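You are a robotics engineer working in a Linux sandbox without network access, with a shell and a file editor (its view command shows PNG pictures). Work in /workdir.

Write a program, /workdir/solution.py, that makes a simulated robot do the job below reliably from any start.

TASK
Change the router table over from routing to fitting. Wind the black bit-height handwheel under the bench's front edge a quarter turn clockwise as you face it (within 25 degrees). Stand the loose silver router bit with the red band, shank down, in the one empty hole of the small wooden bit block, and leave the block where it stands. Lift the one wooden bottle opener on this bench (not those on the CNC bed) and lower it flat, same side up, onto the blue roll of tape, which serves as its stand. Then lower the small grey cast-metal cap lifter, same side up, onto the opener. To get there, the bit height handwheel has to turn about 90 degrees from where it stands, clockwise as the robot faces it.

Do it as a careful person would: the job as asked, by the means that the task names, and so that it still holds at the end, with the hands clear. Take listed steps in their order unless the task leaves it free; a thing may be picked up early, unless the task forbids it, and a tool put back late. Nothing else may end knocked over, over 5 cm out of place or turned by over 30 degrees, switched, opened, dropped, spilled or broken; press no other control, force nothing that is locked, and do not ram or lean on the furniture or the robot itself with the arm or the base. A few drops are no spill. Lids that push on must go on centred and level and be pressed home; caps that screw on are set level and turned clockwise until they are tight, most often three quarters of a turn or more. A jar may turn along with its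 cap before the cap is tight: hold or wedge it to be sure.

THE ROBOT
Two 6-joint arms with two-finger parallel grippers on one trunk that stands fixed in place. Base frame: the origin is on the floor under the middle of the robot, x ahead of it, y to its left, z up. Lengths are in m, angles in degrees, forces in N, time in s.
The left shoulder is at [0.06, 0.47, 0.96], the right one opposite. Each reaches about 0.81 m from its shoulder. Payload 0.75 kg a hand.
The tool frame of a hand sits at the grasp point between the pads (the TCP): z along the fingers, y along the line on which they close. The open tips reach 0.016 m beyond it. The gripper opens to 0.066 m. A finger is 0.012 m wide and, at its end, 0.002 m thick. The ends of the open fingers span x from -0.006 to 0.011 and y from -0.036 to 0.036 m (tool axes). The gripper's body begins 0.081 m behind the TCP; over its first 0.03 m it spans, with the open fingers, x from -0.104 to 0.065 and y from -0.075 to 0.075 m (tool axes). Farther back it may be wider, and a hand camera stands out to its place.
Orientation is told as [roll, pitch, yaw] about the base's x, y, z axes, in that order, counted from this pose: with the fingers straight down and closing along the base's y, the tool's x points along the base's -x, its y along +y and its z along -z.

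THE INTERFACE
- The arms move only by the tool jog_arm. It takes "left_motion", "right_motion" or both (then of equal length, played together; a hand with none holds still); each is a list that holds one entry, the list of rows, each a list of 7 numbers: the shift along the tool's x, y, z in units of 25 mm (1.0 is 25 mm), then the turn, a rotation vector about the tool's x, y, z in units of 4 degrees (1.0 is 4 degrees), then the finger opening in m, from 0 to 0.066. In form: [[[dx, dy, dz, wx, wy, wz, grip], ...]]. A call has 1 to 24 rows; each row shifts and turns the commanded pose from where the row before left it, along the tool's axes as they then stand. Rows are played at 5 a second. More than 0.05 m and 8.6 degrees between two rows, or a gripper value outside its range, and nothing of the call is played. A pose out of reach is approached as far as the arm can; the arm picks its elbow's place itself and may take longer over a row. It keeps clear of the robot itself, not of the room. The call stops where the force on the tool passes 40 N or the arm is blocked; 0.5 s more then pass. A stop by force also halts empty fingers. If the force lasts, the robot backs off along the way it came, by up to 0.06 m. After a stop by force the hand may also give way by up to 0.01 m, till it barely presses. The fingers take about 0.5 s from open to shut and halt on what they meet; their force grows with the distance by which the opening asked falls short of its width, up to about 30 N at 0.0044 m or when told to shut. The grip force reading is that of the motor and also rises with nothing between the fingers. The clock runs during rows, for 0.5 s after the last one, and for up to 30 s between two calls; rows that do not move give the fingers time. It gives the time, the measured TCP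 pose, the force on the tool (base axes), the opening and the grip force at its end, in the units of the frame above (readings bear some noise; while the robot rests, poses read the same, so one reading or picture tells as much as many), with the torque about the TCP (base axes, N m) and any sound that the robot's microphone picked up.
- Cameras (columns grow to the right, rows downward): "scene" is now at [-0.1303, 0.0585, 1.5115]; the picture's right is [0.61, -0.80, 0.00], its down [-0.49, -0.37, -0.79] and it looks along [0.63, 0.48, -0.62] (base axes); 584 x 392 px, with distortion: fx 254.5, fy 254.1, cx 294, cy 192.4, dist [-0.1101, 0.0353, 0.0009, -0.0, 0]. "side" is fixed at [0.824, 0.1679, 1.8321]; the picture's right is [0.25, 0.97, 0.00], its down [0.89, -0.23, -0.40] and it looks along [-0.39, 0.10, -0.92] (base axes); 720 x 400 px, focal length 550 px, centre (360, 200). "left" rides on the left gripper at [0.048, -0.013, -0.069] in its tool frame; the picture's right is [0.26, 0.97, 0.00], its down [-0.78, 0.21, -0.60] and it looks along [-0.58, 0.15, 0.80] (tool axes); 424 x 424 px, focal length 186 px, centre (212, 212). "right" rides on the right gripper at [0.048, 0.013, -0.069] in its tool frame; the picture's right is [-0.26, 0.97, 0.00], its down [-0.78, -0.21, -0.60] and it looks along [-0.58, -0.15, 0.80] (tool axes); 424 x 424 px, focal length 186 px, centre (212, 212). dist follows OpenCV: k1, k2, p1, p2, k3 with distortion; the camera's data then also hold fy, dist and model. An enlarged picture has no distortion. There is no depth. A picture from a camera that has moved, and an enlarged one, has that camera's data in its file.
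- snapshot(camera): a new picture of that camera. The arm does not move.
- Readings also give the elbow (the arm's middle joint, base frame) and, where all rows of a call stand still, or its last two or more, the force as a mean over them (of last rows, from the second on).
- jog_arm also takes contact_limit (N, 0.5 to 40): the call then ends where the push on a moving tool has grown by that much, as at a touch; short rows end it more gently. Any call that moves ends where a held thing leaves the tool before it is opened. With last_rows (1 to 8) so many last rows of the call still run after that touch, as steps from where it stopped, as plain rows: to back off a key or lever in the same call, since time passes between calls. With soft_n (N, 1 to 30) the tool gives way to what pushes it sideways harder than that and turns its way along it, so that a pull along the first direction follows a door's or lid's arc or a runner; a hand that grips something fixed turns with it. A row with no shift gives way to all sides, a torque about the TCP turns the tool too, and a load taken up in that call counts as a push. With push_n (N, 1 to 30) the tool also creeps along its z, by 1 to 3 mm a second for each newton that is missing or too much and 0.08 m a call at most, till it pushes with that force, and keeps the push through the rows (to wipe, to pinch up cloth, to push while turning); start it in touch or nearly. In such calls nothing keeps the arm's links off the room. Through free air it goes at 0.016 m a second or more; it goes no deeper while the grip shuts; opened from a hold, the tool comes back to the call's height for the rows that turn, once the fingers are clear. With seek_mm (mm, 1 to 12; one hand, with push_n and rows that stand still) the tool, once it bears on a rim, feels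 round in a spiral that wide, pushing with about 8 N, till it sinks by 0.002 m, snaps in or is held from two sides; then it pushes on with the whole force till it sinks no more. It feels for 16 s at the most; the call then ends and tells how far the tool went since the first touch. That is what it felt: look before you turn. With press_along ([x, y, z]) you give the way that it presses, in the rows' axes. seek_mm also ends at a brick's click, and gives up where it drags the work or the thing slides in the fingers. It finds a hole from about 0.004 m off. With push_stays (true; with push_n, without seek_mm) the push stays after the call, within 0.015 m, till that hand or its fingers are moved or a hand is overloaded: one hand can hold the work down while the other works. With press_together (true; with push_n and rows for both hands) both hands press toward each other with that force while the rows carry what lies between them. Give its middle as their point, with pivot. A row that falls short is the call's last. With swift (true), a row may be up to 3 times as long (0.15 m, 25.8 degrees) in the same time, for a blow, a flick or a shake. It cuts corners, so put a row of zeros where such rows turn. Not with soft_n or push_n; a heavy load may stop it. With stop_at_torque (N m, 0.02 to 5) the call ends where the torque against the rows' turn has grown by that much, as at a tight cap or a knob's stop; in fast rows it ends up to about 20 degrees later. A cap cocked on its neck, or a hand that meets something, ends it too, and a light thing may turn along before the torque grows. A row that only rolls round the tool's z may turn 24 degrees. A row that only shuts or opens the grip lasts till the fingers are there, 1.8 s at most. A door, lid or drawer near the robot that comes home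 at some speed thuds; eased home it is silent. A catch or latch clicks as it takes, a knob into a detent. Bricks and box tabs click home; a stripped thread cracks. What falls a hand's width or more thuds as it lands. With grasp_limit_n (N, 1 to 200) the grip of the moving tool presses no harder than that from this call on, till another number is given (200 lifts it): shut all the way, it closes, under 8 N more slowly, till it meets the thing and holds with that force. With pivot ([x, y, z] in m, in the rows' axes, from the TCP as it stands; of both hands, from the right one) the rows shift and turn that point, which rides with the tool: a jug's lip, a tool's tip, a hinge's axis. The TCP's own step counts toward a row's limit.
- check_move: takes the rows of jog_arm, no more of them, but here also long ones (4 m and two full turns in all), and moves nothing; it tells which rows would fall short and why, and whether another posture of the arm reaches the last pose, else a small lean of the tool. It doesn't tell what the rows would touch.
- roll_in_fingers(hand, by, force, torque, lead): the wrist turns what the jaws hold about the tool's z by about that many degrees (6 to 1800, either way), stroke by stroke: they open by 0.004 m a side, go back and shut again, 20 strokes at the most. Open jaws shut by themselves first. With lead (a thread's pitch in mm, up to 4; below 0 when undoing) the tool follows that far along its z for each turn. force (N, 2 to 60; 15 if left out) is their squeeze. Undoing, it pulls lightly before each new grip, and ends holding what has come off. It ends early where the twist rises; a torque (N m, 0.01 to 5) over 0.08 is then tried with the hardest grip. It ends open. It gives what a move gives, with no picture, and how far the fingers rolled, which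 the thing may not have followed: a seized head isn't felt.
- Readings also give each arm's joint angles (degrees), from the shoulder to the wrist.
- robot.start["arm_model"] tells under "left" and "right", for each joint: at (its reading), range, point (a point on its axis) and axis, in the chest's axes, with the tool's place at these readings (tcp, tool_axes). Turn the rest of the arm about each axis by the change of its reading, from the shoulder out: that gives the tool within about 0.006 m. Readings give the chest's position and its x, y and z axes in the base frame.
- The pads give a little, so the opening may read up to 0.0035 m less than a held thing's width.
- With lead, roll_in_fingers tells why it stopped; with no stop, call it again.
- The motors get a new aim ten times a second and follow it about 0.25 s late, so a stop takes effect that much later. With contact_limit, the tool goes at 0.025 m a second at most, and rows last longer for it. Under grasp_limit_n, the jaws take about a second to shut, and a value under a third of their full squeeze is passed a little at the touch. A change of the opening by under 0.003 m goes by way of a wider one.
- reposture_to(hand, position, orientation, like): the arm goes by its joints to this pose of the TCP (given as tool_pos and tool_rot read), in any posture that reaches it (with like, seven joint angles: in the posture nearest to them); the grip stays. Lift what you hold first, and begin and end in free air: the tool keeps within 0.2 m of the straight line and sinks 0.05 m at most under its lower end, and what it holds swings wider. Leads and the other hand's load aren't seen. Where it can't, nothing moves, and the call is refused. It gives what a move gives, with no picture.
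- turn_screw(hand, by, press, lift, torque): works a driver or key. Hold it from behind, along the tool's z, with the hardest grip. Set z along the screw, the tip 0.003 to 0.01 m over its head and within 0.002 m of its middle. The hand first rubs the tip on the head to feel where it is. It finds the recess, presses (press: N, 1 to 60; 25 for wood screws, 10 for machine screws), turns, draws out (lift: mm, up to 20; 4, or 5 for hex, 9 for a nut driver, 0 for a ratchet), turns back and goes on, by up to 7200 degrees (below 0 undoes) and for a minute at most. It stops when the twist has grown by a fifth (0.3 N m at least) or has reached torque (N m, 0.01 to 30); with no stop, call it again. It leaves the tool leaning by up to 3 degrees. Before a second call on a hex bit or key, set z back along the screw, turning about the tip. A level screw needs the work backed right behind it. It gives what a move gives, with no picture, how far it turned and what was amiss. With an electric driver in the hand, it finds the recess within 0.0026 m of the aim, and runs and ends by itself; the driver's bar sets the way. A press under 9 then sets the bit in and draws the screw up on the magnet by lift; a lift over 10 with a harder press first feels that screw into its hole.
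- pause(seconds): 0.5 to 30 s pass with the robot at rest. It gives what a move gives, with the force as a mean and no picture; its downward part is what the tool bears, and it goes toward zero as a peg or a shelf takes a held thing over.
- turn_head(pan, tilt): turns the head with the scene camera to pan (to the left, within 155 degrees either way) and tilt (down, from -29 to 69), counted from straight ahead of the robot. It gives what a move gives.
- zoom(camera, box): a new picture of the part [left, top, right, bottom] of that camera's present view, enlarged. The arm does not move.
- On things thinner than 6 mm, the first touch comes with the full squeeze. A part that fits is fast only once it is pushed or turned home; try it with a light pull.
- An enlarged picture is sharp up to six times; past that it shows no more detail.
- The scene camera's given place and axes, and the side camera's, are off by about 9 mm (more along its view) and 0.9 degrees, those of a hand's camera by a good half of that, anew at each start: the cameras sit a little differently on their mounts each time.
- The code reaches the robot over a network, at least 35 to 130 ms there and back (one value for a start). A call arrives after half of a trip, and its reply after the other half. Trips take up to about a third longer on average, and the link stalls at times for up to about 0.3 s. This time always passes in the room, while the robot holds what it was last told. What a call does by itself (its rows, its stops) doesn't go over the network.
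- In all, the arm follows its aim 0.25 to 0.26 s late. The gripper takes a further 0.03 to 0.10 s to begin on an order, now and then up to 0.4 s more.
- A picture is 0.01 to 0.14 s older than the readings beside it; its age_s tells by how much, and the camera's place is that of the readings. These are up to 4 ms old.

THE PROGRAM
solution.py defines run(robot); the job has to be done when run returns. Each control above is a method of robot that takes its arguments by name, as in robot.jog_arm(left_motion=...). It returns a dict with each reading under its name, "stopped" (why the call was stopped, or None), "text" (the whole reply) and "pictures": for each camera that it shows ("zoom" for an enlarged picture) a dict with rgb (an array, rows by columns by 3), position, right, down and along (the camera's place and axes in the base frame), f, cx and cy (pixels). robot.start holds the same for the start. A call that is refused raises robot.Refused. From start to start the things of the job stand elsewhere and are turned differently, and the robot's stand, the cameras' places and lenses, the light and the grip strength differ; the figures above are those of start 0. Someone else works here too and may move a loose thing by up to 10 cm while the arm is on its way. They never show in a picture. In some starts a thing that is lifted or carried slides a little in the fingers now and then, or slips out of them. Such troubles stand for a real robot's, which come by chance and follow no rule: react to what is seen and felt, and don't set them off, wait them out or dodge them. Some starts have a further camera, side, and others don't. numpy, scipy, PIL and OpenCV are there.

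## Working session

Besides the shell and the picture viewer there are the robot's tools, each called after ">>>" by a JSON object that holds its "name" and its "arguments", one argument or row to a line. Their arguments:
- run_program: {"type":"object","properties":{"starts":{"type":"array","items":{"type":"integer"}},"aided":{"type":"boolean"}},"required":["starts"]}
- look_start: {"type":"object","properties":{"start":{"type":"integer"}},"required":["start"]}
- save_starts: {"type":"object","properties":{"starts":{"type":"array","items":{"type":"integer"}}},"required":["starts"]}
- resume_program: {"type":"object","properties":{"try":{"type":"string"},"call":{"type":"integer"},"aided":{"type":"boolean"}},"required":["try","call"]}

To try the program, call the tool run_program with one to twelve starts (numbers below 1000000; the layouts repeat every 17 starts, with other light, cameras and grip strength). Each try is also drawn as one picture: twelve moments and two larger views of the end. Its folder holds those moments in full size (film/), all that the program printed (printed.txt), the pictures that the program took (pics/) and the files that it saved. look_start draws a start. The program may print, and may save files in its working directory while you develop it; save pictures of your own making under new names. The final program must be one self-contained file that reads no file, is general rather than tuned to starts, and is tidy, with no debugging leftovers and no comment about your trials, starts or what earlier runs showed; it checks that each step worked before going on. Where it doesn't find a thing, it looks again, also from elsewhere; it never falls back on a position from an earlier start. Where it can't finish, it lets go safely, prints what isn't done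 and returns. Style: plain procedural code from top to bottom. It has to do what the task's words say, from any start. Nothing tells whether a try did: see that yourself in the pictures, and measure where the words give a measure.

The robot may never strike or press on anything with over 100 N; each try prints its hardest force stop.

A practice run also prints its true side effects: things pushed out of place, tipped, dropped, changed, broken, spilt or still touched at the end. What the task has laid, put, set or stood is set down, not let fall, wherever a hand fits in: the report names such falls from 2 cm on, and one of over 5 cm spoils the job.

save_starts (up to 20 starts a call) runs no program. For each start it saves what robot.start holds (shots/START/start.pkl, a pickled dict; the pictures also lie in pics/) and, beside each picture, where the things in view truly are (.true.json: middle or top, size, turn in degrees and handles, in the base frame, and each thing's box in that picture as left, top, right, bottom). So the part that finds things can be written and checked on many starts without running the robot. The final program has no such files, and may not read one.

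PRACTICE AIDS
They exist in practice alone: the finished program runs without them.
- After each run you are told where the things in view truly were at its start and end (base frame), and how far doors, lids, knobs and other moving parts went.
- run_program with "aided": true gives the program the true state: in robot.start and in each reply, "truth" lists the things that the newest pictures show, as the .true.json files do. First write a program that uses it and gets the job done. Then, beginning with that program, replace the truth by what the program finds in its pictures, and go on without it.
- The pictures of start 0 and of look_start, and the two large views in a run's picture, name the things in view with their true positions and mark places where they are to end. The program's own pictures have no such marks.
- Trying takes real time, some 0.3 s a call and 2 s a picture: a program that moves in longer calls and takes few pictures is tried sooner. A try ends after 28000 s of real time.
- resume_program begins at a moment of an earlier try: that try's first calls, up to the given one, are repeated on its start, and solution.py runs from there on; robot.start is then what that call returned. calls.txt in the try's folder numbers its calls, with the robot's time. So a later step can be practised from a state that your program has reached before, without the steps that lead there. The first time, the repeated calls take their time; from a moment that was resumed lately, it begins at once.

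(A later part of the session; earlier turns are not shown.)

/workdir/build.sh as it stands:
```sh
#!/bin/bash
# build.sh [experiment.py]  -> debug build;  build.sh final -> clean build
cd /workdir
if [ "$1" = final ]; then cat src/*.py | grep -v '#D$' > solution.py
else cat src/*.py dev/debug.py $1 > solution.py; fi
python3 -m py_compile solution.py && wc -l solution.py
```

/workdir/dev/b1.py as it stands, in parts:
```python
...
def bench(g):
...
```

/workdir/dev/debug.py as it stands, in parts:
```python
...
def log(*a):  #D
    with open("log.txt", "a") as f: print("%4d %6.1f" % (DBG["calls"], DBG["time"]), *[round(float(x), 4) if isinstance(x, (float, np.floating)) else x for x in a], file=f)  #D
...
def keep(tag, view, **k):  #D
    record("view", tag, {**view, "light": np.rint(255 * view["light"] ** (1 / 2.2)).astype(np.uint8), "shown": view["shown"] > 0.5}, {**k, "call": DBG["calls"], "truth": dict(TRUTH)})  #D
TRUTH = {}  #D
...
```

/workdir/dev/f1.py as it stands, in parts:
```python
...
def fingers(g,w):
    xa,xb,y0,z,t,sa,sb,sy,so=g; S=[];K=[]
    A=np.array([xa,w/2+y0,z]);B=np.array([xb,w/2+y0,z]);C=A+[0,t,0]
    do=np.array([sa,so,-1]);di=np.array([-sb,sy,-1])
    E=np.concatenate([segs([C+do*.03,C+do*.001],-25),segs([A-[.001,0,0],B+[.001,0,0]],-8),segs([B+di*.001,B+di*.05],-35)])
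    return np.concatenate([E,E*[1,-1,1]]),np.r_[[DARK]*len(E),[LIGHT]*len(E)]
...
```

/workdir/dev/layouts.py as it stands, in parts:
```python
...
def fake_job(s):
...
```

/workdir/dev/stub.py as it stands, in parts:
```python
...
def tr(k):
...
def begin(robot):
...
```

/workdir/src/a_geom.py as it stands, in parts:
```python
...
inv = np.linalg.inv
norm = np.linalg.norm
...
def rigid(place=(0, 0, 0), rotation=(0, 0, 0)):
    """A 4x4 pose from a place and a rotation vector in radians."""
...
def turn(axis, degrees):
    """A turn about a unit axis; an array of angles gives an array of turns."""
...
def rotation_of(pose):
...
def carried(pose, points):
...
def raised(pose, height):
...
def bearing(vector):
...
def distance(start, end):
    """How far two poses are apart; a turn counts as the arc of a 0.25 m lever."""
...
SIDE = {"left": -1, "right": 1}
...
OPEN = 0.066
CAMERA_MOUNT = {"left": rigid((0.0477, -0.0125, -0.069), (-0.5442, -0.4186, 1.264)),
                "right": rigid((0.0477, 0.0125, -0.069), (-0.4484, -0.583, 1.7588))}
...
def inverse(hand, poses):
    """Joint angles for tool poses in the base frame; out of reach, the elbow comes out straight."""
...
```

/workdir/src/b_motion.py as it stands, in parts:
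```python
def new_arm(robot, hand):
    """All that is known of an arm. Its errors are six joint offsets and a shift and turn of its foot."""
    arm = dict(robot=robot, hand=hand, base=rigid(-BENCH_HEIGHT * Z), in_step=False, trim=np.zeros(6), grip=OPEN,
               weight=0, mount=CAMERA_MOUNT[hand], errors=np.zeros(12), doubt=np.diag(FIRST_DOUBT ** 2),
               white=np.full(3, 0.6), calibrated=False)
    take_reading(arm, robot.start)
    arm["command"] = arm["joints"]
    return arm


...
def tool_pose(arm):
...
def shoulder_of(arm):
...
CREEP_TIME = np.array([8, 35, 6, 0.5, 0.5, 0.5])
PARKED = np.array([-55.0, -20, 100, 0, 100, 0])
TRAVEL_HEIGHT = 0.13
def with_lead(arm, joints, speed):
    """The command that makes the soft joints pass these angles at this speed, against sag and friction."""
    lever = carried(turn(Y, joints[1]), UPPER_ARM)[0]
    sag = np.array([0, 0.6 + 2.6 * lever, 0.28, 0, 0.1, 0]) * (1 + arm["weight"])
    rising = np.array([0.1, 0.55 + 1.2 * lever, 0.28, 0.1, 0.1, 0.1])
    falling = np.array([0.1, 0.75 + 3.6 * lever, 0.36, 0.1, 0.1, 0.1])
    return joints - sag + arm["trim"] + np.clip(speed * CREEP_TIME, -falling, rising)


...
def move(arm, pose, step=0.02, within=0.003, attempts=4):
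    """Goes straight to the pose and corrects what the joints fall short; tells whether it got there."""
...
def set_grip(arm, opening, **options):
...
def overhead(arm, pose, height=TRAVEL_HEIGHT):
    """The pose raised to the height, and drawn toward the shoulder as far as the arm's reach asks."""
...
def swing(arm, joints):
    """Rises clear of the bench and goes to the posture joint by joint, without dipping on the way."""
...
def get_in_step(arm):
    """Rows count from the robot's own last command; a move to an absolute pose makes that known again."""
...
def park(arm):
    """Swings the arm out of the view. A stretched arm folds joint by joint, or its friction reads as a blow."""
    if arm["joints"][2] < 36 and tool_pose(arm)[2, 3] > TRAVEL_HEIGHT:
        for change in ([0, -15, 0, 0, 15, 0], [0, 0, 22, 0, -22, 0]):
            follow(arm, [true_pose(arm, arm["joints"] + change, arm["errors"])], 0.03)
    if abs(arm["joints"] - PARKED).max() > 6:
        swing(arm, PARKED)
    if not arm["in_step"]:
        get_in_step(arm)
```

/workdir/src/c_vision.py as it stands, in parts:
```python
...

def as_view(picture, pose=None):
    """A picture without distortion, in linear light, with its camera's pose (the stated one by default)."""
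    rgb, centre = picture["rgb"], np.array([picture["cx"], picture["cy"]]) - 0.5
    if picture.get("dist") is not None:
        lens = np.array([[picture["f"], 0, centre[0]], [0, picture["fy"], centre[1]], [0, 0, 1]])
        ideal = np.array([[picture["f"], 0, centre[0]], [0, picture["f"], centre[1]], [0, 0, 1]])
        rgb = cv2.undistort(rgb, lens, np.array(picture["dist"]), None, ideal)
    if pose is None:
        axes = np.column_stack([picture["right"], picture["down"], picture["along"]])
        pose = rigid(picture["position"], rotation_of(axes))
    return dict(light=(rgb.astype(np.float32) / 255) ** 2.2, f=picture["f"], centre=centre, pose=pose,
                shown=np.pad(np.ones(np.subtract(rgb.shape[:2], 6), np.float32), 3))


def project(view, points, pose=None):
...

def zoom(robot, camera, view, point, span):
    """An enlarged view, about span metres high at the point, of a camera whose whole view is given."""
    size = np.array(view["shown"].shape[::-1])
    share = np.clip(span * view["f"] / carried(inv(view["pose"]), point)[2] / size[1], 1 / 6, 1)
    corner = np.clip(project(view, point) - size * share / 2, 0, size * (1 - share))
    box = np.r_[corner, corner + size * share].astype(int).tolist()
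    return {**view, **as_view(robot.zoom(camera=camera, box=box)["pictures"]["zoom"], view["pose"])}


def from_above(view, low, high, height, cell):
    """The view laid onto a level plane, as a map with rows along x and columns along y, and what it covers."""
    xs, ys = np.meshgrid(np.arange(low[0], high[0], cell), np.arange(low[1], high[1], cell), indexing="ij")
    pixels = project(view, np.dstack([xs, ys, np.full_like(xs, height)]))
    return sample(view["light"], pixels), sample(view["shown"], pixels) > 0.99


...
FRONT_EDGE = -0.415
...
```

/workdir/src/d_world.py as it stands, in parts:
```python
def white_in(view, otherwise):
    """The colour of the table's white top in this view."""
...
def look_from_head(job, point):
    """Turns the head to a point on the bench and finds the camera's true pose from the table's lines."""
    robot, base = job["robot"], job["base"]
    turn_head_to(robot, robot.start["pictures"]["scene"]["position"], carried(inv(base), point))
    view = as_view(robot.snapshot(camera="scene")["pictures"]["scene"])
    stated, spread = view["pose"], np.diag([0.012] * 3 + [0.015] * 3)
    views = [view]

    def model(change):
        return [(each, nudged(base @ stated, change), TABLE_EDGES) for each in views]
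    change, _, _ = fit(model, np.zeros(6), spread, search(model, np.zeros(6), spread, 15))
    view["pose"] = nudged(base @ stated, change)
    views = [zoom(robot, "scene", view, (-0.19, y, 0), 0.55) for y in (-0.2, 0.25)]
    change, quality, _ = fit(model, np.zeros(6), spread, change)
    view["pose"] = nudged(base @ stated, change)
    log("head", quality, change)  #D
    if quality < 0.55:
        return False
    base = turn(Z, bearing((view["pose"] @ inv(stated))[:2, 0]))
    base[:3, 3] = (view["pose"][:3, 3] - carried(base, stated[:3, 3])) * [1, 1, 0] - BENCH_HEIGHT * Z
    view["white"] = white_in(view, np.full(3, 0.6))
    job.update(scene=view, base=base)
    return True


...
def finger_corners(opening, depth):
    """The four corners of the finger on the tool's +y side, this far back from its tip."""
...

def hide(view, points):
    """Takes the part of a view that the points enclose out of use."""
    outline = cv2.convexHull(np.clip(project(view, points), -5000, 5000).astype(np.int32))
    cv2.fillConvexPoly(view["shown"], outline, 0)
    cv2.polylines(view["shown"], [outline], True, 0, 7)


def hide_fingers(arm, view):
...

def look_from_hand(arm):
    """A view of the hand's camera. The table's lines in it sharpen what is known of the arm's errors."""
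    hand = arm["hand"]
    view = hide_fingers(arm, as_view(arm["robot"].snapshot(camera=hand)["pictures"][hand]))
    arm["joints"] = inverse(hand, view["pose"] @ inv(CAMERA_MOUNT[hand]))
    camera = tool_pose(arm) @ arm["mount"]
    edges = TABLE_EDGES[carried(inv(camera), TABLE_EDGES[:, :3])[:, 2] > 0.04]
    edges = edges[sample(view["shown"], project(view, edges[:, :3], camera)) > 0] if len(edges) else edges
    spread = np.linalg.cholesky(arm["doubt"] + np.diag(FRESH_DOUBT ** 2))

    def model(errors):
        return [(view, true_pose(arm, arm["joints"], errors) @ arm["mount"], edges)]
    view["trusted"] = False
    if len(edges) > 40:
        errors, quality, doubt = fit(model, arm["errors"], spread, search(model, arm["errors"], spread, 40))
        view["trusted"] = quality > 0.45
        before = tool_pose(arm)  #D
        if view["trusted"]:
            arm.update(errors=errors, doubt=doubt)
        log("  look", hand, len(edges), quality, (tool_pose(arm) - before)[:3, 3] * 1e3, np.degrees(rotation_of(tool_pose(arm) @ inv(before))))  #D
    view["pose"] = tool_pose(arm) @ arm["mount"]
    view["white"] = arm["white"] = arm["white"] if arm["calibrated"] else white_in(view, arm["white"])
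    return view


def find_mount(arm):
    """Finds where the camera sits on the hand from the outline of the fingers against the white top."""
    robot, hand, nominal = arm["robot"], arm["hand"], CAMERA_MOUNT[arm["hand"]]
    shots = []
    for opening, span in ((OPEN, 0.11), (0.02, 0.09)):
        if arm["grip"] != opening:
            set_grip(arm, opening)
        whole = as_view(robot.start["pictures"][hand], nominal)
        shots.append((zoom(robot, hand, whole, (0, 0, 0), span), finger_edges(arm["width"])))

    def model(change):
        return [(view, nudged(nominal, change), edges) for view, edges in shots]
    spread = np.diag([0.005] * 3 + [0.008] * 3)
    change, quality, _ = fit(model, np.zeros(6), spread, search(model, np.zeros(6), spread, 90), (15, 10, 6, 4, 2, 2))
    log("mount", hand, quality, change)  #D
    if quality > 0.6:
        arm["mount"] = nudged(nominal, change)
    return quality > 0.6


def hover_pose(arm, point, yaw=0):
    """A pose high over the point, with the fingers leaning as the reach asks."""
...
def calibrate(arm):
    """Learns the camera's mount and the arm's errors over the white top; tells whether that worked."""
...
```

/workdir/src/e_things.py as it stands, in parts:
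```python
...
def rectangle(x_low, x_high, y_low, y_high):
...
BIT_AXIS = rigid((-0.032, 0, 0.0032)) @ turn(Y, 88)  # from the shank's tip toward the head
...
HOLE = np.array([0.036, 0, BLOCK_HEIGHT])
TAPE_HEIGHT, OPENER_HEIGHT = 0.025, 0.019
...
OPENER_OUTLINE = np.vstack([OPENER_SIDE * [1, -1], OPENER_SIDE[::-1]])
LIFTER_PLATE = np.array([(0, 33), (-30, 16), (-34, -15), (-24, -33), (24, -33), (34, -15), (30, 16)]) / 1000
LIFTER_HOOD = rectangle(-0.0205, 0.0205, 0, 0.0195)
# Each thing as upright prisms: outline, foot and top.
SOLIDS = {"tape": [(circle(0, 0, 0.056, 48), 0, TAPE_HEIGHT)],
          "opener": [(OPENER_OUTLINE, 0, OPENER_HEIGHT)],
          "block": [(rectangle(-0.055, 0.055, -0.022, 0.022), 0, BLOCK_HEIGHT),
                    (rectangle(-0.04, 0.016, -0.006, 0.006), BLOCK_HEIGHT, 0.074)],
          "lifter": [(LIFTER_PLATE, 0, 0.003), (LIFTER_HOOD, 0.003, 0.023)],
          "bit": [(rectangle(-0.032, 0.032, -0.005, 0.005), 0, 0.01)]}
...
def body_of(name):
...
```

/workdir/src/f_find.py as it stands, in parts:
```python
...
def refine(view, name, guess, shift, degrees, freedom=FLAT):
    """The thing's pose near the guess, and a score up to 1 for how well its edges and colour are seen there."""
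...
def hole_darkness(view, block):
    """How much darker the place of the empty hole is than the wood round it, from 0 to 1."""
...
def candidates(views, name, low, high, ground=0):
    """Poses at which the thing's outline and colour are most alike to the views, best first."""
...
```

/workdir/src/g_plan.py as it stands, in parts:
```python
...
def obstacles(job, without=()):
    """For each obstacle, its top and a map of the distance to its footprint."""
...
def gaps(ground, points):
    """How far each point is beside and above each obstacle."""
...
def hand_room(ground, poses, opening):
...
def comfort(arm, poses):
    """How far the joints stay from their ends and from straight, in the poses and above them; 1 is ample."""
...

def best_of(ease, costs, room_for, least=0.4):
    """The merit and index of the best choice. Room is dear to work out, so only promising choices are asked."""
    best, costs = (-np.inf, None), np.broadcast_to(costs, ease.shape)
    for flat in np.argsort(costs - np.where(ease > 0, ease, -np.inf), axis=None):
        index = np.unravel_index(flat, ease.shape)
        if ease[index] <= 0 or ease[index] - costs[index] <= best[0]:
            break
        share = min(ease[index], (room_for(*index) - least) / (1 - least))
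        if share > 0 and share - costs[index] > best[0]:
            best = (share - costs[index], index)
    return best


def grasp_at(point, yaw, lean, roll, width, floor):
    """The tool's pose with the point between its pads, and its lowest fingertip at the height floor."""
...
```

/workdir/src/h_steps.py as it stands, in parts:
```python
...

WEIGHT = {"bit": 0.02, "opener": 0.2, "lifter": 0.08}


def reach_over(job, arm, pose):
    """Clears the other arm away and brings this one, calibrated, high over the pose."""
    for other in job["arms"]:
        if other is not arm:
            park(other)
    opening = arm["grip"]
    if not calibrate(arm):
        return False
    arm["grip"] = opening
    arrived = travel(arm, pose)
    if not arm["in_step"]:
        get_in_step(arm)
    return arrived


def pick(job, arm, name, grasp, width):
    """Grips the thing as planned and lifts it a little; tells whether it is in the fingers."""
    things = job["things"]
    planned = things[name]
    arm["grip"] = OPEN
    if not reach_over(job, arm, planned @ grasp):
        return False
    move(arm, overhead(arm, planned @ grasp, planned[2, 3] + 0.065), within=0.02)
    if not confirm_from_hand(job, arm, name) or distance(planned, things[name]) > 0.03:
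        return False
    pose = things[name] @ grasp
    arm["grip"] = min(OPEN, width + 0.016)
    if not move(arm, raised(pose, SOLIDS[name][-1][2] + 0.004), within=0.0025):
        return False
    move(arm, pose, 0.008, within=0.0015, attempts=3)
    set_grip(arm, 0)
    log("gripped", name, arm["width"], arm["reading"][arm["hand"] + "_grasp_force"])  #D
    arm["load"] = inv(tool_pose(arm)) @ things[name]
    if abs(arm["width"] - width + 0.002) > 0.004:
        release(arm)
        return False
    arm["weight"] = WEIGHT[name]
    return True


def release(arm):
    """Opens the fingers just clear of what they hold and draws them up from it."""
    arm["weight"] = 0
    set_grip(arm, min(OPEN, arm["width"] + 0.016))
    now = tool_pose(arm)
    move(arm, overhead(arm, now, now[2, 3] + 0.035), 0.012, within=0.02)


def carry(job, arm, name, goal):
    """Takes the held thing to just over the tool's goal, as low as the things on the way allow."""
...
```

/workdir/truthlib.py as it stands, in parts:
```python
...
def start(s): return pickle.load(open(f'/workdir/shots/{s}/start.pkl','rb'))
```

```bash
cd /workdir; python3 - <<'E'
s=open('src/e_things.py').read()
s=s.replace("np.array([(0, 33), (-30, 16), (-34, -15), (-24, -33), (24, -33), (34, -15), (30, 16)]) / 1000","np.array([(0, 335), (-300, 158), (-342, -148), (-245, -330), (245, -330), (342, -148), (300, 158)]) / 1e4")
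s=s.replace("rectangle(-0.0205, 0.0205, 0, 0.0195)","rectangle(-0.0202, 0.0202, 0.0008, 0.0185)")
s=s.replace("[(LIFTER_PLATE, 0, 0.003), (LIFTER_HOOD, 0.003, 0.023)]","[(LIFTER_PLATE, 0, 0.0035), (LIFTER_HOOD, 0.0035, 0.022)]")
open('src/e_things.py','w').write(s)

s=open('src/c_vision.py').read()
a=s.index('def zoom('); b=s.index('def from_above')
s=s[:a]+'''def screened(view, screens):
    """The view with the parts out of use that lie behind any of the screens, each a cloud of points."""
    shown = view["shown"].copy()
    for points in screens:
        outline = cv2.convexHull(np.clip(project(view, points), -30000, 30000).astype(np.int32))
        cv2.fillConvexPoly(shown, outline, 0)
        cv2.polylines(shown, [outline], True, 0, 7)
    return {**view, "shown": shown, "screens": view["screens"] + screens}


def zoom(view, point, span):
    """An enlarged view, about span metres high at the point, from the camera whose whole view is given."""
    size = np.array(view["shown"].shape[::-1])
    share = np.clip(span * view["f"] / carried(inv(view["pose"]), point)[2] / size[1], 1 / 6, 1)
    corner = np.clip(project(view, point) - size * share / 2, 0, size * (1 - share))
    box = np.r_[corner, corner + size * share].astype(int).tolist()
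    picture = view["robot"].zoom(camera=view["camera"], box=box)["pictures"]["zoom"]
    return screened({**view, **as_view(picture), "pose": view["pose"]}, view["screens"])


def snapshot(robot, camera):
    return dict(as_view(robot.snapshot(camera=camera)["pictures"][camera]), robot=robot, camera=camera)


'''+s[b:]
s=s.replace('''def as_view(picture, pose=None):
    """A picture without distortion, in linear light, with its camera's pose (the stated one by default)."""''','''def as_view(picture):
    """A picture without distortion, in linear light, with its camera's stated pose."""''')
s=s.replace('''    if pose is None:
        axes = np.column_stack([picture["right"], picture["down"], picture["along"]])
        pose = rigid(picture["position"], rotation_of(axes))
''','''    pose = rigid(picture["position"], rotation_of(np.column_stack([picture[key] for key in ("right", "down", "along")])))
''')
s=s.replace("np.float32), 3))","np.float32), 3), screens=[])")
open('src/c_vision.py','w').write(s)

s=open('src/d_world.py').read()
s=s.replace('as_view(robot.snapshot(camera="scene")["pictures"]["scene"])','snapshot(robot, "scene")')
s=s.replace('zoom(robot, "scene", view,','zoom(view,')
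a=s.index('def hide('); b=s.index('def look_from_hand')
s=s[:a]+'''def screens_of(arm):
    """The fingers and what they hold, as clouds of points in the tool frame."""
    corners = np.vstack([finger_corners(arm["width"], depth) for depth in (0, 0.07)])
    load = [carried(arm["load"], body_of(arm["holds"]))] if arm["holds"] in ("opener", "lifter") else []
    return [corners, corners * [1, -1, 1]] + load


'''+s[b:]
s=s.replace('''    view = hide_fingers(arm, as_view(arm["robot"].snapshot(camera=hand)["pictures"][hand]))
    arm["joints"] = inverse(hand, view["pose"] @ inv(CAMERA_MOUNT[hand]))
    camera = tool_pose(arm) @ arm["mount"]
''','''    whole = snapshot(arm["robot"], hand)
    arm["joints"] = inverse(hand, whole["pose"] @ inv(CAMERA_MOUNT[hand]))
    camera = whole["pose"] = tool_pose(arm) @ arm["mount"]
    view = screened(whole, [carried(tool_pose(arm), points) for points in screens_of(arm)])
''')
s=s.replace('''    view["trusted"] = False
''','''    trusted = False
''').replace('''        view["trusted"] = quality > 0.45''','''        trusted = quality > 0.45''').replace('''        if view["trusted"]:
            arm.update''','''        if trusted:
            arm.update''')
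s=s.replace('''    view["pose"] = tool_pose(arm) @ arm["mount"]
    view["white"] = arm["white"] = arm["white"] if arm["calibrated"] else white_in(view, arm["white"])
    return view''','''    if not arm["calibrated"]:
        arm["white"] = white_in(view, arm["white"])
    whole.update(pose=tool_pose(arm) @ arm["mount"], white=arm["white"], trusted=trusted)
    return screened(whole, [carried(tool_pose(arm), points) for points in screens_of(arm)[:2]])''')
s=s.replace('''        whole = as_view(robot.start["pictures"][hand], nominal)
        shots.append((zoom(robot, hand, whole, (0, 0, 0), span)''','''        whole = dict(as_view(robot.start["pictures"][hand]), robot=robot, camera=hand, pose=nominal)
        shots.append((zoom(whole, (0, 0, 0), span)''')
open('src/d_world.py','w').write(s)

s=open('src/b_motion.py').read()
s=s.replace("weight=0,","holds=None,").replace('(1 + arm["weight"])','(1 + EXTRA_SAG.get(arm["holds"], 0))').replace('arm["weight"]','arm["holds"]')
s=s.replace("PARKED =",'EXTRA_SAG = {"bit": 0.02, "opener": 0.2, "lifter": 0.08}\nPARKED =')
open('src/b_motion.py','w').write(s)

s=open('dev/debug.py').read()
s=s.replace('{**view, "light"','{**view, "robot": None, "light"')
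open('dev/debug.py','w').write(s)
E
cat >> src/f_find.py <<'E'


SPAN = {"bit": 0.1, "block": 0.15, "lifter": 0.11, "opener": 0.32, "tape": 0.15}
SURE = {"bit": 0.78, "block": 0.55, "lifter": 0.55, "opener": 0.5, "tape": 0.55}


def confirm(job, view, name, shift=0.003, degrees=3):
    """Looks closely at where the thing should be and notes its exact pose; tells whether it is there."""
    if name not in job["things"]:
        return False
    guess = job["things"][name]
    close = zoom(view, guess[:3, 3], SPAN[name])
    keep("confirm " + name, close, guess=guess)  #D
    score, pose = refine(close, name, guess, shift, degrees)
    if score > SURE[name]:
        job["things"][name] = pose
    return score > SURE[name]


def seek(job, view, views, name):
    """Searches the views for the thing all over the bench; tells whether it was found."""
    results, close, place = [], None, None
    for guess in candidates(views, name, np.array([FRONT_EDGE - 0.06, -0.5]), (0.06, 0.8)):
        if close is None or norm(guess[:3, 3] - place) > 0.03:
            close, place = zoom(view, guess[:3, 3], SPAN[name]), guess[:3, 3]
            keep("seek " + name, close, guess=guess)  #D
        score, pose = refine(close, name, guess, 0.003, 60 if name == "bit" else 5)
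        results.append((score * hole_darkness(close, pose) if name == "block" else score, pose))
    score, pose = max(results, key=lambda result: result[0], default=(0, None))
    if score > SURE[name]:
        job["things"][name] = pose
    return score > SURE[name]


def outlooks(job):
    """Whole views with enlargements to search in: from the head, and then from the hands high over the bench."""
    for places in ([(-0.25, -0.05), (-0.25, 0.4)], [(-0.15, -0.35), (-0.15, 0.15), (-0.15, 0.6), (-0.3, 0.15)]):
        yield job["scene"], [zoom(job["scene"], (x, y, 0), 0.42) for x, y in places]
    for arm in job["arms"]:
        for aside in (-0.1, 0.3):
            place = np.array([-0.3, shoulder_of(arm)[1] + SIDE[arm["hand"]] * aside, 0.25])
            if reach_over(job, arm, hover_pose(arm, place, 120 * SIDE[arm["hand"]])):
                view = look_from_hand(arm)
                yield view, [view]


def look_around(job, names):
    """Brings the poses of these things up to date, and searches for those that are not where they were."""
    missing = [name for name in names if not confirm(job, job["scene"], name)]
    if missing and any([park(arm) for arm in job["arms"]]):
        missing = [name for name in missing if not confirm(job, job["scene"], name)]
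    for name in missing:
        job["things"].pop(name, None)
    for view, views in outlooks(job) if missing else ():
        for each in views: keep("wide", each)  #D
        missing = [name for name in missing if not seek(job, view, views, name)]
        if not missing:
            break
    log("things", {k: (*v[:3, 3].round(4).tolist(), round(bearing(v[:2, 0]))) for k, v in job["things"].items()}, "missing", missing)  #D
    return not missing
E
python3 - <<'E'
s=open('/workdir/src/b_motion.py').read()
s=s.replace('''    if abs(arm["joints"] - PARKED).max() > 6:
        swing(arm, PARKED)
    if not arm["in_step"]:
        get_in_step(arm)
''','''    moved = abs(arm["joints"] - PARKED).max() > 6 and swing(arm, PARKED)
    if moved and not arm["in_step"]:
        get_in_step(arm)
    return moved
''')
open('/workdir/src/b_motion.py','w').write(s)
E
cat >> src/g_plan.py <<'E'


def grasps_of(point, width, floor, yaws, leans, rolls, cost=0):
    """Ways to grip a thing at a point: the tool's pose in the thing's frame, the width there, and a cost."""
    return [dict(pose=grasp_at(point, yaw, lean, roll, width, floor), width=width,
                 tag=(yaw, lean, roll),  #D
                 cost=cost + abs(lean - np.median(leans)) / 300 + abs(roll) / 60)
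            for yaw, lean, roll in itertools.product(yaws, leans, rolls)]


def opening_for(grasp):
    return min(OPEN, grasp["width"] + 0.016)


def body_room(ground, name, pose, wanted):
    """The share of the wanted distance from the other things that the thing has in this pose."""
    return gaps(ground, carried(pose, body_of(name)))[0][1:].min() / wanted


def best_transfer(job, ground, name, grasps, goals, goal_costs):
    """The merit of the best way to take the thing to one of the goals, and its arm, grasp and goal."""
    holds = np.array([grasp["pose"] for grasp in grasps])
    starts, ends = job["things"][name] @ holds, goals @ holds[:, None]
    ease = np.array([np.minimum(comfort(arm, starts)[:, None], comfort(arm, ends)) for arm in job["arms"]])
    costs = np.array([grasp["cost"] for grasp in grasps])[:, None] + goal_costs
    costs = np.array([costs + 0.08 * (not arm["calibrated"]) for arm in job["arms"]])
    rooms = np.array([hand_room(ground, [start], opening_for(grasp)) for start, grasp in zip(starts, grasps)])
    merit, index = best_of(np.minimum(ease, ample(rooms)[:, None]), costs,
                           lambda _, i, k: hand_room(ground, [ends[i, k]], opening_for(grasps[i])))
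    log("transfer", name, merit, index and (job["arms"][index[0]]["hand"], grasps[index[1]]["tag"], goals[index[2]][:3, 3], round(bearing(goals[index[2]][:2, 0])), "ease", round(ease[index], 2), "room", round(rooms[index[1]], 2), round(hand_room(ground, [ends[index[1:]]], opening_for(grasps[index[1]])), 2)))  #D
    return merit, index and (job["arms"][index[0]], grasps[index[1]], goals[index[2]])


def staging_places(job, ground, name, grasps, goals, goal_costs):
    """Poses on free parts of the top from which the thing could be taken to a goal, and what each costs."""
    onward = []
    for arm, grasp in itertools.product(job["arms"], grasps):
        ends = goals @ grasp["pose"]
        merit, _ = best_of(comfort(arm, ends), goal_costs, lambda k: hand_room(ground, [ends[k]], opening_for(grasp)))
        onward.append((merit - grasp["cost"], arm, grasp))
    onward = sorted(onward, key=lambda way: -way[0])[:4]
    here = job["things"][name]
    places = np.vstack([rigid((x, y, 0)) @ turn(Z, range(0, 360, 15))
                        for x in np.arange(-0.325, -0.18, 0.027) for y in np.arange(-0.38, 0.6, 0.03)])
    ease = np.array([comfort(arm, places @ grasp["pose"]) for _, arm, grasp in onward]).T
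    costs = np.full(len(places), np.inf)
    for k in np.flatnonzero(ease.max(1) > 0.2):
        space = body_room(ground, name, places[k], 0.04)
        if space > 0.5:
            merit, _ = best_of(np.minimum(ease[k], space), [1 - way[0] for way in onward], lambda i: hand_room(
                ground, [places[k] @ onward[i][2]["pose"]], opening_for(onward[i][2])))
            costs[k] = 1 - merit + 0.3 * distance(here, places[k]) + abs(places[k][0, 3] + 0.24)
    best = np.argsort(costs)[:min(800, np.isfinite(costs).sum())]
    return places[best], costs[best]


def plan_transfer(job, name, grasps, goals, goal_costs):
    """Arm, grasp and goal for the thing, or for a place where it can be gripped better; and which it is."""
    ground = obstacles(job, [name])
    merit, plan = best_transfer(job, ground, name, grasps, goals, goal_costs)
    if merit < 0.1:
        places, costs = staging_places(job, ground, name, grasps, goals, goal_costs)
        better, detour = best_transfer(job, ground, name, GRASPS[name], places, costs) if len(places) else (merit, None)
        if better > merit + 0.15:
            return detour, False
    return plan, True
E
python3 - <<'E'
s=open('/workdir/src/g_plan.py').read()
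s=s.replace('''def best_of(ease''','''def ample(share, least=0.4):
    return (share - least) / (1 - least)


def best_of(ease''')
s=s.replace("(room_for(*index) - least) / (1 - least))","ample(room_for(*index), least))")
s=s.replace('''def opening_for(''','''BIT_HEAD = (0.023, 0, 0.005)
LEANS = range(-45, 46, 5)
GRASPS = {"bit": grasps_of(BIT_HEAD, 0.0095, 0, (0, 180), LEANS, range(-20, 21, 5)),
          "opener": grasps_of((-0.056, 0, 0.008), 0.054, 0.001, (0, 180), LEANS, (-6, -3, 0, 3, 6)),
          "lifter": grasps_of((0, 0.0095, 0.012), 0.041, 0.005, (90, 270), LEANS, range(-12, 13, 4))
          + grasps_of((0, 0.0095, 0.018), 0.019, 0.01, (0, 180), LEANS, range(-12, 13, 4), cost=0.15)}
STANDING_GRASPS = grasps_of(BIT_HEAD, 0.0095, 0, [0], range(24, 39, 2), [0])


def opening_for(''')
open('/workdir/src/g_plan.py','w').write(s)
s=open('/workdir/src/h_steps.py').read()
s=s.replace('WEIGHT = {"bit": 0.02, "opener": 0.2, "lifter": 0.08}\n\n\n','')
s=s.replace('''    opening = arm["grip"]
    if not calibrate(arm):
        return False
    arm["grip"] = opening
''','''    if not calibrate(arm):
        return False
    arm["grip"] = OPEN
''').replace('''    if not arm["in_step"]:''','''    if arrived and not arm["in_step"]:''')
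a=s.index('def pick('); b=s.index('def release')
s=s[:a]+'''def pick(job, arm, name, grasp):
    """Grips the thing as planned, if it is still there; tells whether it is between the fingers."""
    things = job["things"]
    planned = things[name] @ grasp["pose"]
    if not reach_over(job, arm, planned):
        return False
    move(arm, overhead(arm, planned, planned[2, 3] + 0.045), within=0.02)
    if not confirm(job, look_from_hand(arm), name):
        return False
    pose = things[name] @ grasp["pose"]
    arm["grip"] = opening_for(grasp)
    if not move(arm, raised(pose, SOLIDS[name][-1][2] + 0.004), within=0.0025):
        return False
    move(arm, pose, 0.008, within=0.0015, attempts=3)
    set_grip(arm, 0)
    log("gripped", name, arm["width"], arm["reading"][arm["hand"] + "_grasp_force"])  #D
    if abs(arm["width"] - grasp["width"] + 0.002) > 0.005:
        release(arm)
        return False
    arm.update(holds=name, load=inv(tool_pose(arm)) @ things[name])
    return True


'''+s[b:]
s=s.replace('arm["weight"] = 0','arm["holds"] = None')
s+='''

# ---------------------------------------------------------------- the bit

def standing_poses(job):
    """The bit's poses, turned every way, where it is let go in the hole."""
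    return job["things"]["block"] @ rigid(HOLE - 0.015 * Z) @ turn(Z, range(0, 360, 5)) @ inv(BIT_AXIS)


# ---------------------------------------------------------------- the stack

OPENER_BALANCE = np.array([0.022, 0, 0])


def turned_on(thing, own_point, place):
    """The thing's poses, turned every way, with its own point at the place, and a cost that grows with the turn."""
    turns = np.arange(-180, 180, 10)
    return rigid(place) @ turn(Z, bearing(thing[:2, 0]) + turns) @ rigid(-own_point), abs(turns) / 400


def opener_goals(job):
    things = job["things"]
    goals, costs = turned_on(things["opener"], OPENER_BALANCE, things["tape"][:3, 3] + TAPE_HEIGHT * Z)
    ground = obstacles(job, ["opener", "tape"])
    space = np.array([body_room(ground, "opener", goal, 0.05) for goal in goals])
    return goals, costs + np.interp(space, (0, 0.2, 1), (3, 0.6, 0))


def lifter_goals(job):
    things = job["things"]
    return turned_on(things["lifter"], np.zeros(3), carried(things["opener"], OPENER_BALANCE / 2 + OPENER_HEIGHT * Z))
'''
open('/workdir/src/h_steps.py','w').write(s)
E
cat > dev/pp.py <<'E'
from layouts import *
import lib
lib.log=lambda *a: print('   ',*[round(x,2) if isinstance(x,float) else str(x).replace('np.float64','').replace('array','') for x in a])
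for s in range(17):
    job=fake_job(s); print(s); t=time.time()
    for a in job['arms']: a['calibrated']=True
    for k in ('bit','opener','lifter'):
      for n in range(3):
        p,fin=plan_transfer(job,k,*((STANDING_GRASPS,standing_poses(job),0) if k=='bit' else (GRASPS[k],*(opener_goals if k=='opener' else lifter_goals)(job))))
        if not p: print('   FAIL',k); break
        job['things'][k]=p[2]
        if fin: break
      if k=='bit': del job['things']['bit']
    print('    %.1fs'%(time.time()-t))
E
python3 dev/pp.py 2>&1 | grep -v "inf None" | cut -c1-150
```

```text
0
    transfer bit -0.07 ('left', (0, 0, -15), ([-0.325, -0.2  ,  0.   ]), 90, 'ease', (1.0), 'room', (0.65), (0.65))
    transfer bit 0.98 ('left', (0, 34, 0), ([-0.255 , -0.0603,  0.0469]), -90, 'ease', (1.0), 'room', (0.99), (1.0))
    transfer opener 0.54 ('left', (180, 15, 0), ([-0.1981,  0.2819,  0.025 ]), -50, 'ease', (0.7), 'room', (0.81), (2.5))
    transfer lifter 0.67 ('left', (0, 25, 0), ([-0.1911,  0.2734,  0.044 ]), 143, 'ease', (1.0), 'room', (1.87), (1.35))
    2.4s
1
    transfer bit -0.6 ('left', (0, -45, 15), ([-0.325, -0.11 ,  0.   ]), -90, 'ease', (0.63), 'room', (0.65), (0.61))
    transfer bit 0.77 ('right', (0, 32, 0), ([-0.2525, -0.0525,  0.0469]), 55, 'ease', (0.77), 'room', (0.99), (0.86))
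    transfer opener 0.52 ('left', (0, -5, 0), ([-0.2031,  0.276 ,  0.025 ]), -30, 'ease', (1.0), 'room', (0.81), (2.58))
    transfer lifter 0.73 ('left', (0, -35, 0), ([-0.1935,  0.2705,  0.044 ]), -30, 'ease', (1.0), 'room', (1.3), (1.36))
    1.5s
2
    transfer bit 0.65 ('right', (0, -45, 0), ([-0.244, -0.23 ,  0.   ]), -75, 'ease', (1.0), 'room', (0.95), (0.99))
    transfer bit 0.98 ('right', (0, 32, 0), ([-0.2532, -0.0521,  0.0469]), 65, 'ease', (1.0), 'room', (0.99), (1.49))
    transfer opener 0.45 ('left', (0, -5, 0), ([-0.2059,  0.2619,  0.025 ]), -5, 'ease', (1.0), 'room', (0.81), (2.48))
    transfer lifter 0.77 ('left', (180, -25, 0), ([-0.195,  0.261,  0.044]), 169, 'ease', (1.0), 'room', (1.89), (1.36))
    3.2s
3
    transfer bit 0.73 ('right', (180, 35, 0), ([-0.244, -0.17 ,  0.   ]), -45, 'ease', (1.0), 'room', (0.96), (0.99))
    transfer bit 0.98 ('right', (0, 32, 0), ([-0.2565, -0.0519,  0.0469]), 110, 'ease', (1.0), 'room', (0.99), (1.49))
    transfer opener 0.69 ('left', (180, 0, 0), ([-0.165,  0.387,  0.025]), -90, 'ease', (1.0), 'room', (0.81), (2.61))
    transfer lifter 0.8 ('left', (180, 15, 0), ([-0.165,  0.376,  0.044]), -110, 'ease', (1.0), 'room', (1.46), (1.35))
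    3.9s
4
    transfer bit 0.29 ('left', (0, -45, 0), ([-0.325, -0.11 ,  0.   ]), -60, 'ease', (0.8), 'room', (0.95), (0.86))
    transfer bit 0.84 ('right', (0, 32, 0), ([-0.2539, -0.0518,  0.0469]), 75, 'ease', (0.84), 'room', (0.99), (1.62))
    transfer opener 0.07 ('left', (180, 0, 0), ([-0.1857,  0.2372,  0.025 ]), 10, 'ease', (0.98), 'room', (0.81), (2.49))
    transfer opener -0.3 ('left', (180, 0, 0), ([-0.244,  0.43 ,  0.   ]), -120, 'ease', (1.0), 'room', (0.81), (0.81))
    transfer lifter 0.75 ('left', (180, -30, 0), ([-0.1748,  0.2391,  0.044 ]), 175, 'ease', (1.0), 'room', (1.4), (1.36))
    7.3s
5
    transfer bit 0.73 ('right', (180, 35, 0), ([-0.244, -0.17 ,  0.   ]), -45, 'ease', (1.0), 'room', (0.96), (0.99))
    transfer bit 0.98 ('right', (0, 32, 0), ([-0.2565, -0.0519,  0.0469]), 110, 'ease', (1.0), 'room', (0.99), (1.49))
    transfer opener 0.69 ('left', (180, 0, 0), ([-0.167,  0.312,  0.025]), -90, 'ease', (1.0), 'room', (0.81), (2.61))
    transfer lifter 0.83 ('left', (180, -5, 0), ([-0.167,  0.301,  0.044]), 176, 'ease', (1.0), 'room', (2.41), (1.36))
    4.0s
6
    transfer bit 0.67 ('left', (180, 35, 0), ([-0.325, -0.11 ,  0.   ]), -30, 'ease', (1.0), 'room', (0.96), (0.99))
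    transfer bit 0.98 ('right', (0, 30, 0), ([-0.2539, -0.0518,  0.0469]), 75, 'ease', (1.0), 'room', (0.99), (1.62))
    transfer opener 0.44 ('left', (0, 0, 0), ([-0.2057,  0.2612,  0.025 ]), 10, 'ease', (1.0), 'room', (0.81), (2.4))
    transfer lifter 0.85 ('left', (180, 0, 0), ([-0.1948,  0.2631,  0.044 ]), 29, 'ease', (1.0), 'room', (2.36), (1.35))
    3.4s
7
    transfer bit 0.67 ('left', (180, 35, 0), ([-0.325, -0.11 ,  0.   ]), -30, 'ease', (1.0), 'room', (0.96), (0.99))
    transfer bit 0.98 ('right', (0, 30, 0), ([-0.2539, -0.0518,  0.0469]), 75, 'ease', (1.0), 'room', (0.99), (1.62))
    transfer opener 0.54 ('left', (0, 0, 0), ([-0.1851,  0.323 ,  0.025 ]), -30, 'ease', (1.0), 'room', (0.81), (2.53))
    transfer lifter 0.83 ('left', (0, -5, 0), ([-0.1755,  0.3175,  0.044 ]), -57, 'ease', (1.0), 'room', (2.37), (1.36))
    3.3s
8
    transfer bit 0.29 ('left', (0, -45, 0), ([-0.325, -0.11 ,  0.   ]), -60, 'ease', (0.8), 'room', (0.95), (0.86))
    transfer bit 0.84 ('right', (0, 32, 0), ([-0.2539, -0.0518,  0.0469]), 75, 'ease', (0.84), 'room', (0.99), (1.62))
    transfer opener 0.39 ('left', (180, 0, 0), ([-0.1957,  0.2837,  0.025 ]), -58, 'ease', (1.0), 'room', (0.81), (2.67))
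    transfer lifter 0.68 ('left', (0, -25, 0), ([-0.1898,  0.2743,  0.044 ]), -68, 'ease', (1.0), 'room', (1.0), (1.36))
    2.5s
9
    transfer bit -0.15 ('right', (0, -25, -10), ([-0.325,  0.1  ,  0.   ]), 120, 'ease', (1.0), 'room', (0.75), (0.76))
    transfer bit 0.77 ('right', (0, 30, 0), ([-0.2522, -0.0527,  0.0469]), 50, 'ease', (0.89), 'room', (0.99), (0.86))
    transfer opener 0.55 ('right', (0, -25, 0), ([-0.3254,  0.2588,  0.025 ]), 22, 'ease', (1.0), 'room', (0.81), (2.39))
    transfer lifter 0.08 ('right', (270, -25, 0), ([-0.3152,  0.2629,  0.044 ]), 103, 'ease', (0.59), 'room', (1.37), (0.5))
    transfer lifter 0.59 ('right', (270, -30, 0), ([-0.298,  0.13 ,  0.   ]), 120, 'ease', (1.0), 'room', (1.36), (1.37))
    transfer lifter 0.8 ('right', (180, -15, 0), ([-0.3152,  0.2629,  0.044 ]), 120, 'ease', (1.0), 'room', (1.75), (1.36))
    5.4s
10
    transfer bit 0.65 ('right', (0, -45, 0), ([-0.244, -0.23 ,  0.   ]), -75, 'ease', (1.0), 'room', (0.95), (0.99))
    transfer bit 0.98 ('right', (0, 32, 0), ([-0.2532, -0.0521,  0.0469]), 65, 'ease', (1.0), 'room', (0.99), (1.49))
    transfer opener 0.52 ('left', (0, -5, 0), ([-0.1945,  0.346 ,  0.025 ]), 33, 'ease', (1.0), 'room', (0.81), (2.47))
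    transfer lifter 0.63 ('left', (180, -45, 0), ([-0.1852,  0.352 ,  0.044 ]), -174, 'ease', (0.93), 'room', (1.67), (1.36))
    3.2s
11
   FAIL bit
    transfer opener 0.49 ('left', (0, -15, 0), ([-0.2072,  0.3233,  0.025 ]), 29, 'ease', (1.0), 'room', (0.81), (2.63))
    transfer lifter 0.73 ('left', (180, -35, 0), ([-0.1976,  0.3287,  0.044 ]), -160, 'ease', (1.0), 'room', (1.82), (1.36))
    0.9s
12
    transfer bit 0.65 ('right', (0, -45, 0), ([-0.244, -0.23 ,  0.   ]), -75, 'ease', (1.0), 'room', (0.95), (0.99))
    transfer bit 0.98 ('right', (0, 32, 0), ([-0.2532, -0.0521,  0.0469]), 65, 'ease', (1.0), 'room', (0.99), (1.49))
    transfer opener 0.46 ('left', (0, -5, 0), ([-0.2057,  0.2688,  0.025 ]), -10, 'ease', (1.0), 'room', (0.81), (2.46))
    transfer lifter 0.7 ('left', (0, -45, 0), ([-0.1948,  0.2669,  0.044 ]), -3, 'ease', (1.0), 'room', (1.87), (1.36))
    3.6s
13
    transfer bit 0.73 ('right', (180, 35, 0), ([-0.244, -0.17 ,  0.   ]), -45, 'ease', (1.0), 'room', (0.96), (0.99))
    transfer bit 0.98 ('right', (0, 30, 0), ([-0.2554, -0.0517,  0.0469]), 95, 'ease', (1.0), 'room', (0.99), (2.11))
    transfer opener 0.0 ('left', (0, -15, 0), ([-0.2056,  0.2692,  0.025 ]), -11, 'ease', (0.71), 'room', (0.81), (2.57))
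    transfer opener -0.3 ('left', (0, 0, 0), ([-0.298,  0.34 ,  0.   ]), 75, 'ease', (0.8), 'room', (0.81), (0.81))
    transfer lifter 0.54 ('right', (180, -30, -8), ([-0.1948,  0.2671,  0.044 ]), -141, 'ease', (1.0), 'room', (1.18), (1.19))
    9.5s
14
    transfer bit 0.46 ('right', (0, -45, 5), ([-0.244, -0.2  ,  0.   ]), -60, 'ease', (0.97), 'room', (0.88), (0.88))
    transfer bit 0.98 ('right', (0, 32, 0), ([-0.2535, -0.0519,  0.0469]), 70, 'ease', (1.0), 'room', (0.99), (1.49))
    transfer opener 0.46 ('left', (0, 0, 0), ([-0.206 ,  0.2646,  0.025 ]), 1, 'ease', (1.0), 'room', (0.81), (2.53))
    transfer lifter 0.11 ('left', (270, -15, 0), ([-0.195 ,  0.2648,  0.044 ]), 69, 'ease', (0.22), 'room', (1.37), (0.5))
    3.2s
15
    transfer bit 0.29 ('left', (0, -45, 0), ([-0.325, -0.11 ,  0.   ]), -60, 'ease', (0.8), 'room', (0.95), (0.86))
    transfer bit 0.84 ('right', (0, 32, 0), ([-0.2539, -0.0518,  0.0469]), 75, 'ease', (0.84), 'room', (0.99), (1.62))
    transfer opener 0.62 ('left', (0, -5, 0), ([-0.1735,  0.3157,  0.025 ]), -70, 'ease', (0.77), 'room', (0.81), (2.59))
    transfer lifter 0.72 ('left', (0, 30, 0), ([-0.1698,  0.3053,  0.044 ]), 104, 'ease', (1.0), 'room', (1.34), (1.35))
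    2.7s
16
    transfer bit 0.73 ('right', (180, 35, 0), ([-0.244, -0.17 ,  0.   ]), -45, 'ease', (1.0), 'room', (0.96), (0.99))
    transfer bit 0.98 ('right', (0, 32, 0), ([-0.2565, -0.0519,  0.0469]), 110, 'ease', (1.0), 'room', (0.99), (1.49))
    transfer opener 0.61 ('left', (0, 0, 0), ([-0.195 ,  0.2841,  0.025 ]), -60, 'ease', (1.0), 'room', (0.81), (2.54))
    transfer lifter 0.85 ('left', (0, 0, 0), ([-0.1895,  0.2745,  0.044 ]), 179, 'ease', (1.0), 'room', (2.02), (1.35))
    3.9s
```

```bash
cd /workdir; cat > dev/e14.py <<'E'
def peek(job,arm,k,tag,span):
    v=look_from_hand(arm); T=tool_pose(arm)@arm['load'] if arm['holds'] else job['things'][k]
    info=dict(tool=tool_pose(arm),load=arm['load'],things=dict(job['things']),width=arm['width'],hand=arm['hand'])
    keep('hw '+tag,v,**info)
    keep('h '+tag,zoom(v,carried(T,(-0.012,0,0.004)),span),**info)
    keep('s '+tag,zoom(job['scene'],T[:3,3],span),**info)
    log('PEEK',tag,tr(k),'believed',T[:3,3],arm['width'])
    return v,info
def transfer(job,k,plan):
    arm,grasp,goal=plan
    if not pick(job,arm,k,grasp): print('pick failed',k); return
    move(arm,raised(tool_pose(arm),0.02),0.008,within=0.02)
    peek(job,arm,k,'lifted '+k,0.06 if k=='bit' else SPAN[k])
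    end=goal@inv(arm['load'])
    carry(job,arm,k,end)
    peek(job,arm,k,'carried '+k,0.06 if k=='bit' else SPAN[k])
    move(arm,raised(end,0.007),0.008,within=0.002)
    move(arm,raised(end,-0.002),0.004,attempts=1)
    release(arm); job['things'][k]=goal
    peek(job,arm,k,'released '+k,SPAN[k])
def run(robot):
    robot,job=begin(robot)
    print(look_around(job,list(SOLIDS)))
    for n in range(3):
        plan,fin=plan_transfer(job,'bit',STANDING_GRASPS,standing_poses(job),0)
        if fin: break
        transfer(job,'bit',plan); look_around(job,['bit'])
    arm,grasp,goal=plan
    if pick(job,arm,'bit',grasp):
        move(arm,raised(tool_pose(arm),0.02),0.008,within=0.02)
        peek(job,arm,'bit','lifted2 bit',0.06)
        end=goal@inv(arm['load'])
        carry(job,arm,'bit',end)
        for h in (0.03,0.019,0.011,0.0):
            move(arm,raised(end,h),0.004,within=0.001,attempts=3 if h>0.015 else 1)
            v,info=peek(job,arm,'bit','over %.3f'%h,0.06)
            if h>0.015: keep('h block',zoom(v,carried(job['things']['block'],HOLE),0.08),**info)
        release(arm); park(arm); del job['things']['bit']
        keep('s seated',zoom(job['scene'],carried(job['things']['block'],HOLE),0.1),things=dict(job['things']))
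    for k,f in (('opener',opener_goals),('lifter',lifter_goals)):
        look_around(job,[k]+['tape']*(k=='opener'))
        transfer(job,k,best_transfer(job,obstacles(job,[k]),k,GRASPS[k],*f(job))[1])
    for a in job['arms']: park(a)
    keep('s end',zoom(job['scene'],job['things']['tape'][:3,3],0.3),things=dict(job['things']))
E
./build.sh "dev/stub.py dev/e14.py"
```

```text
1282 solution.py
```

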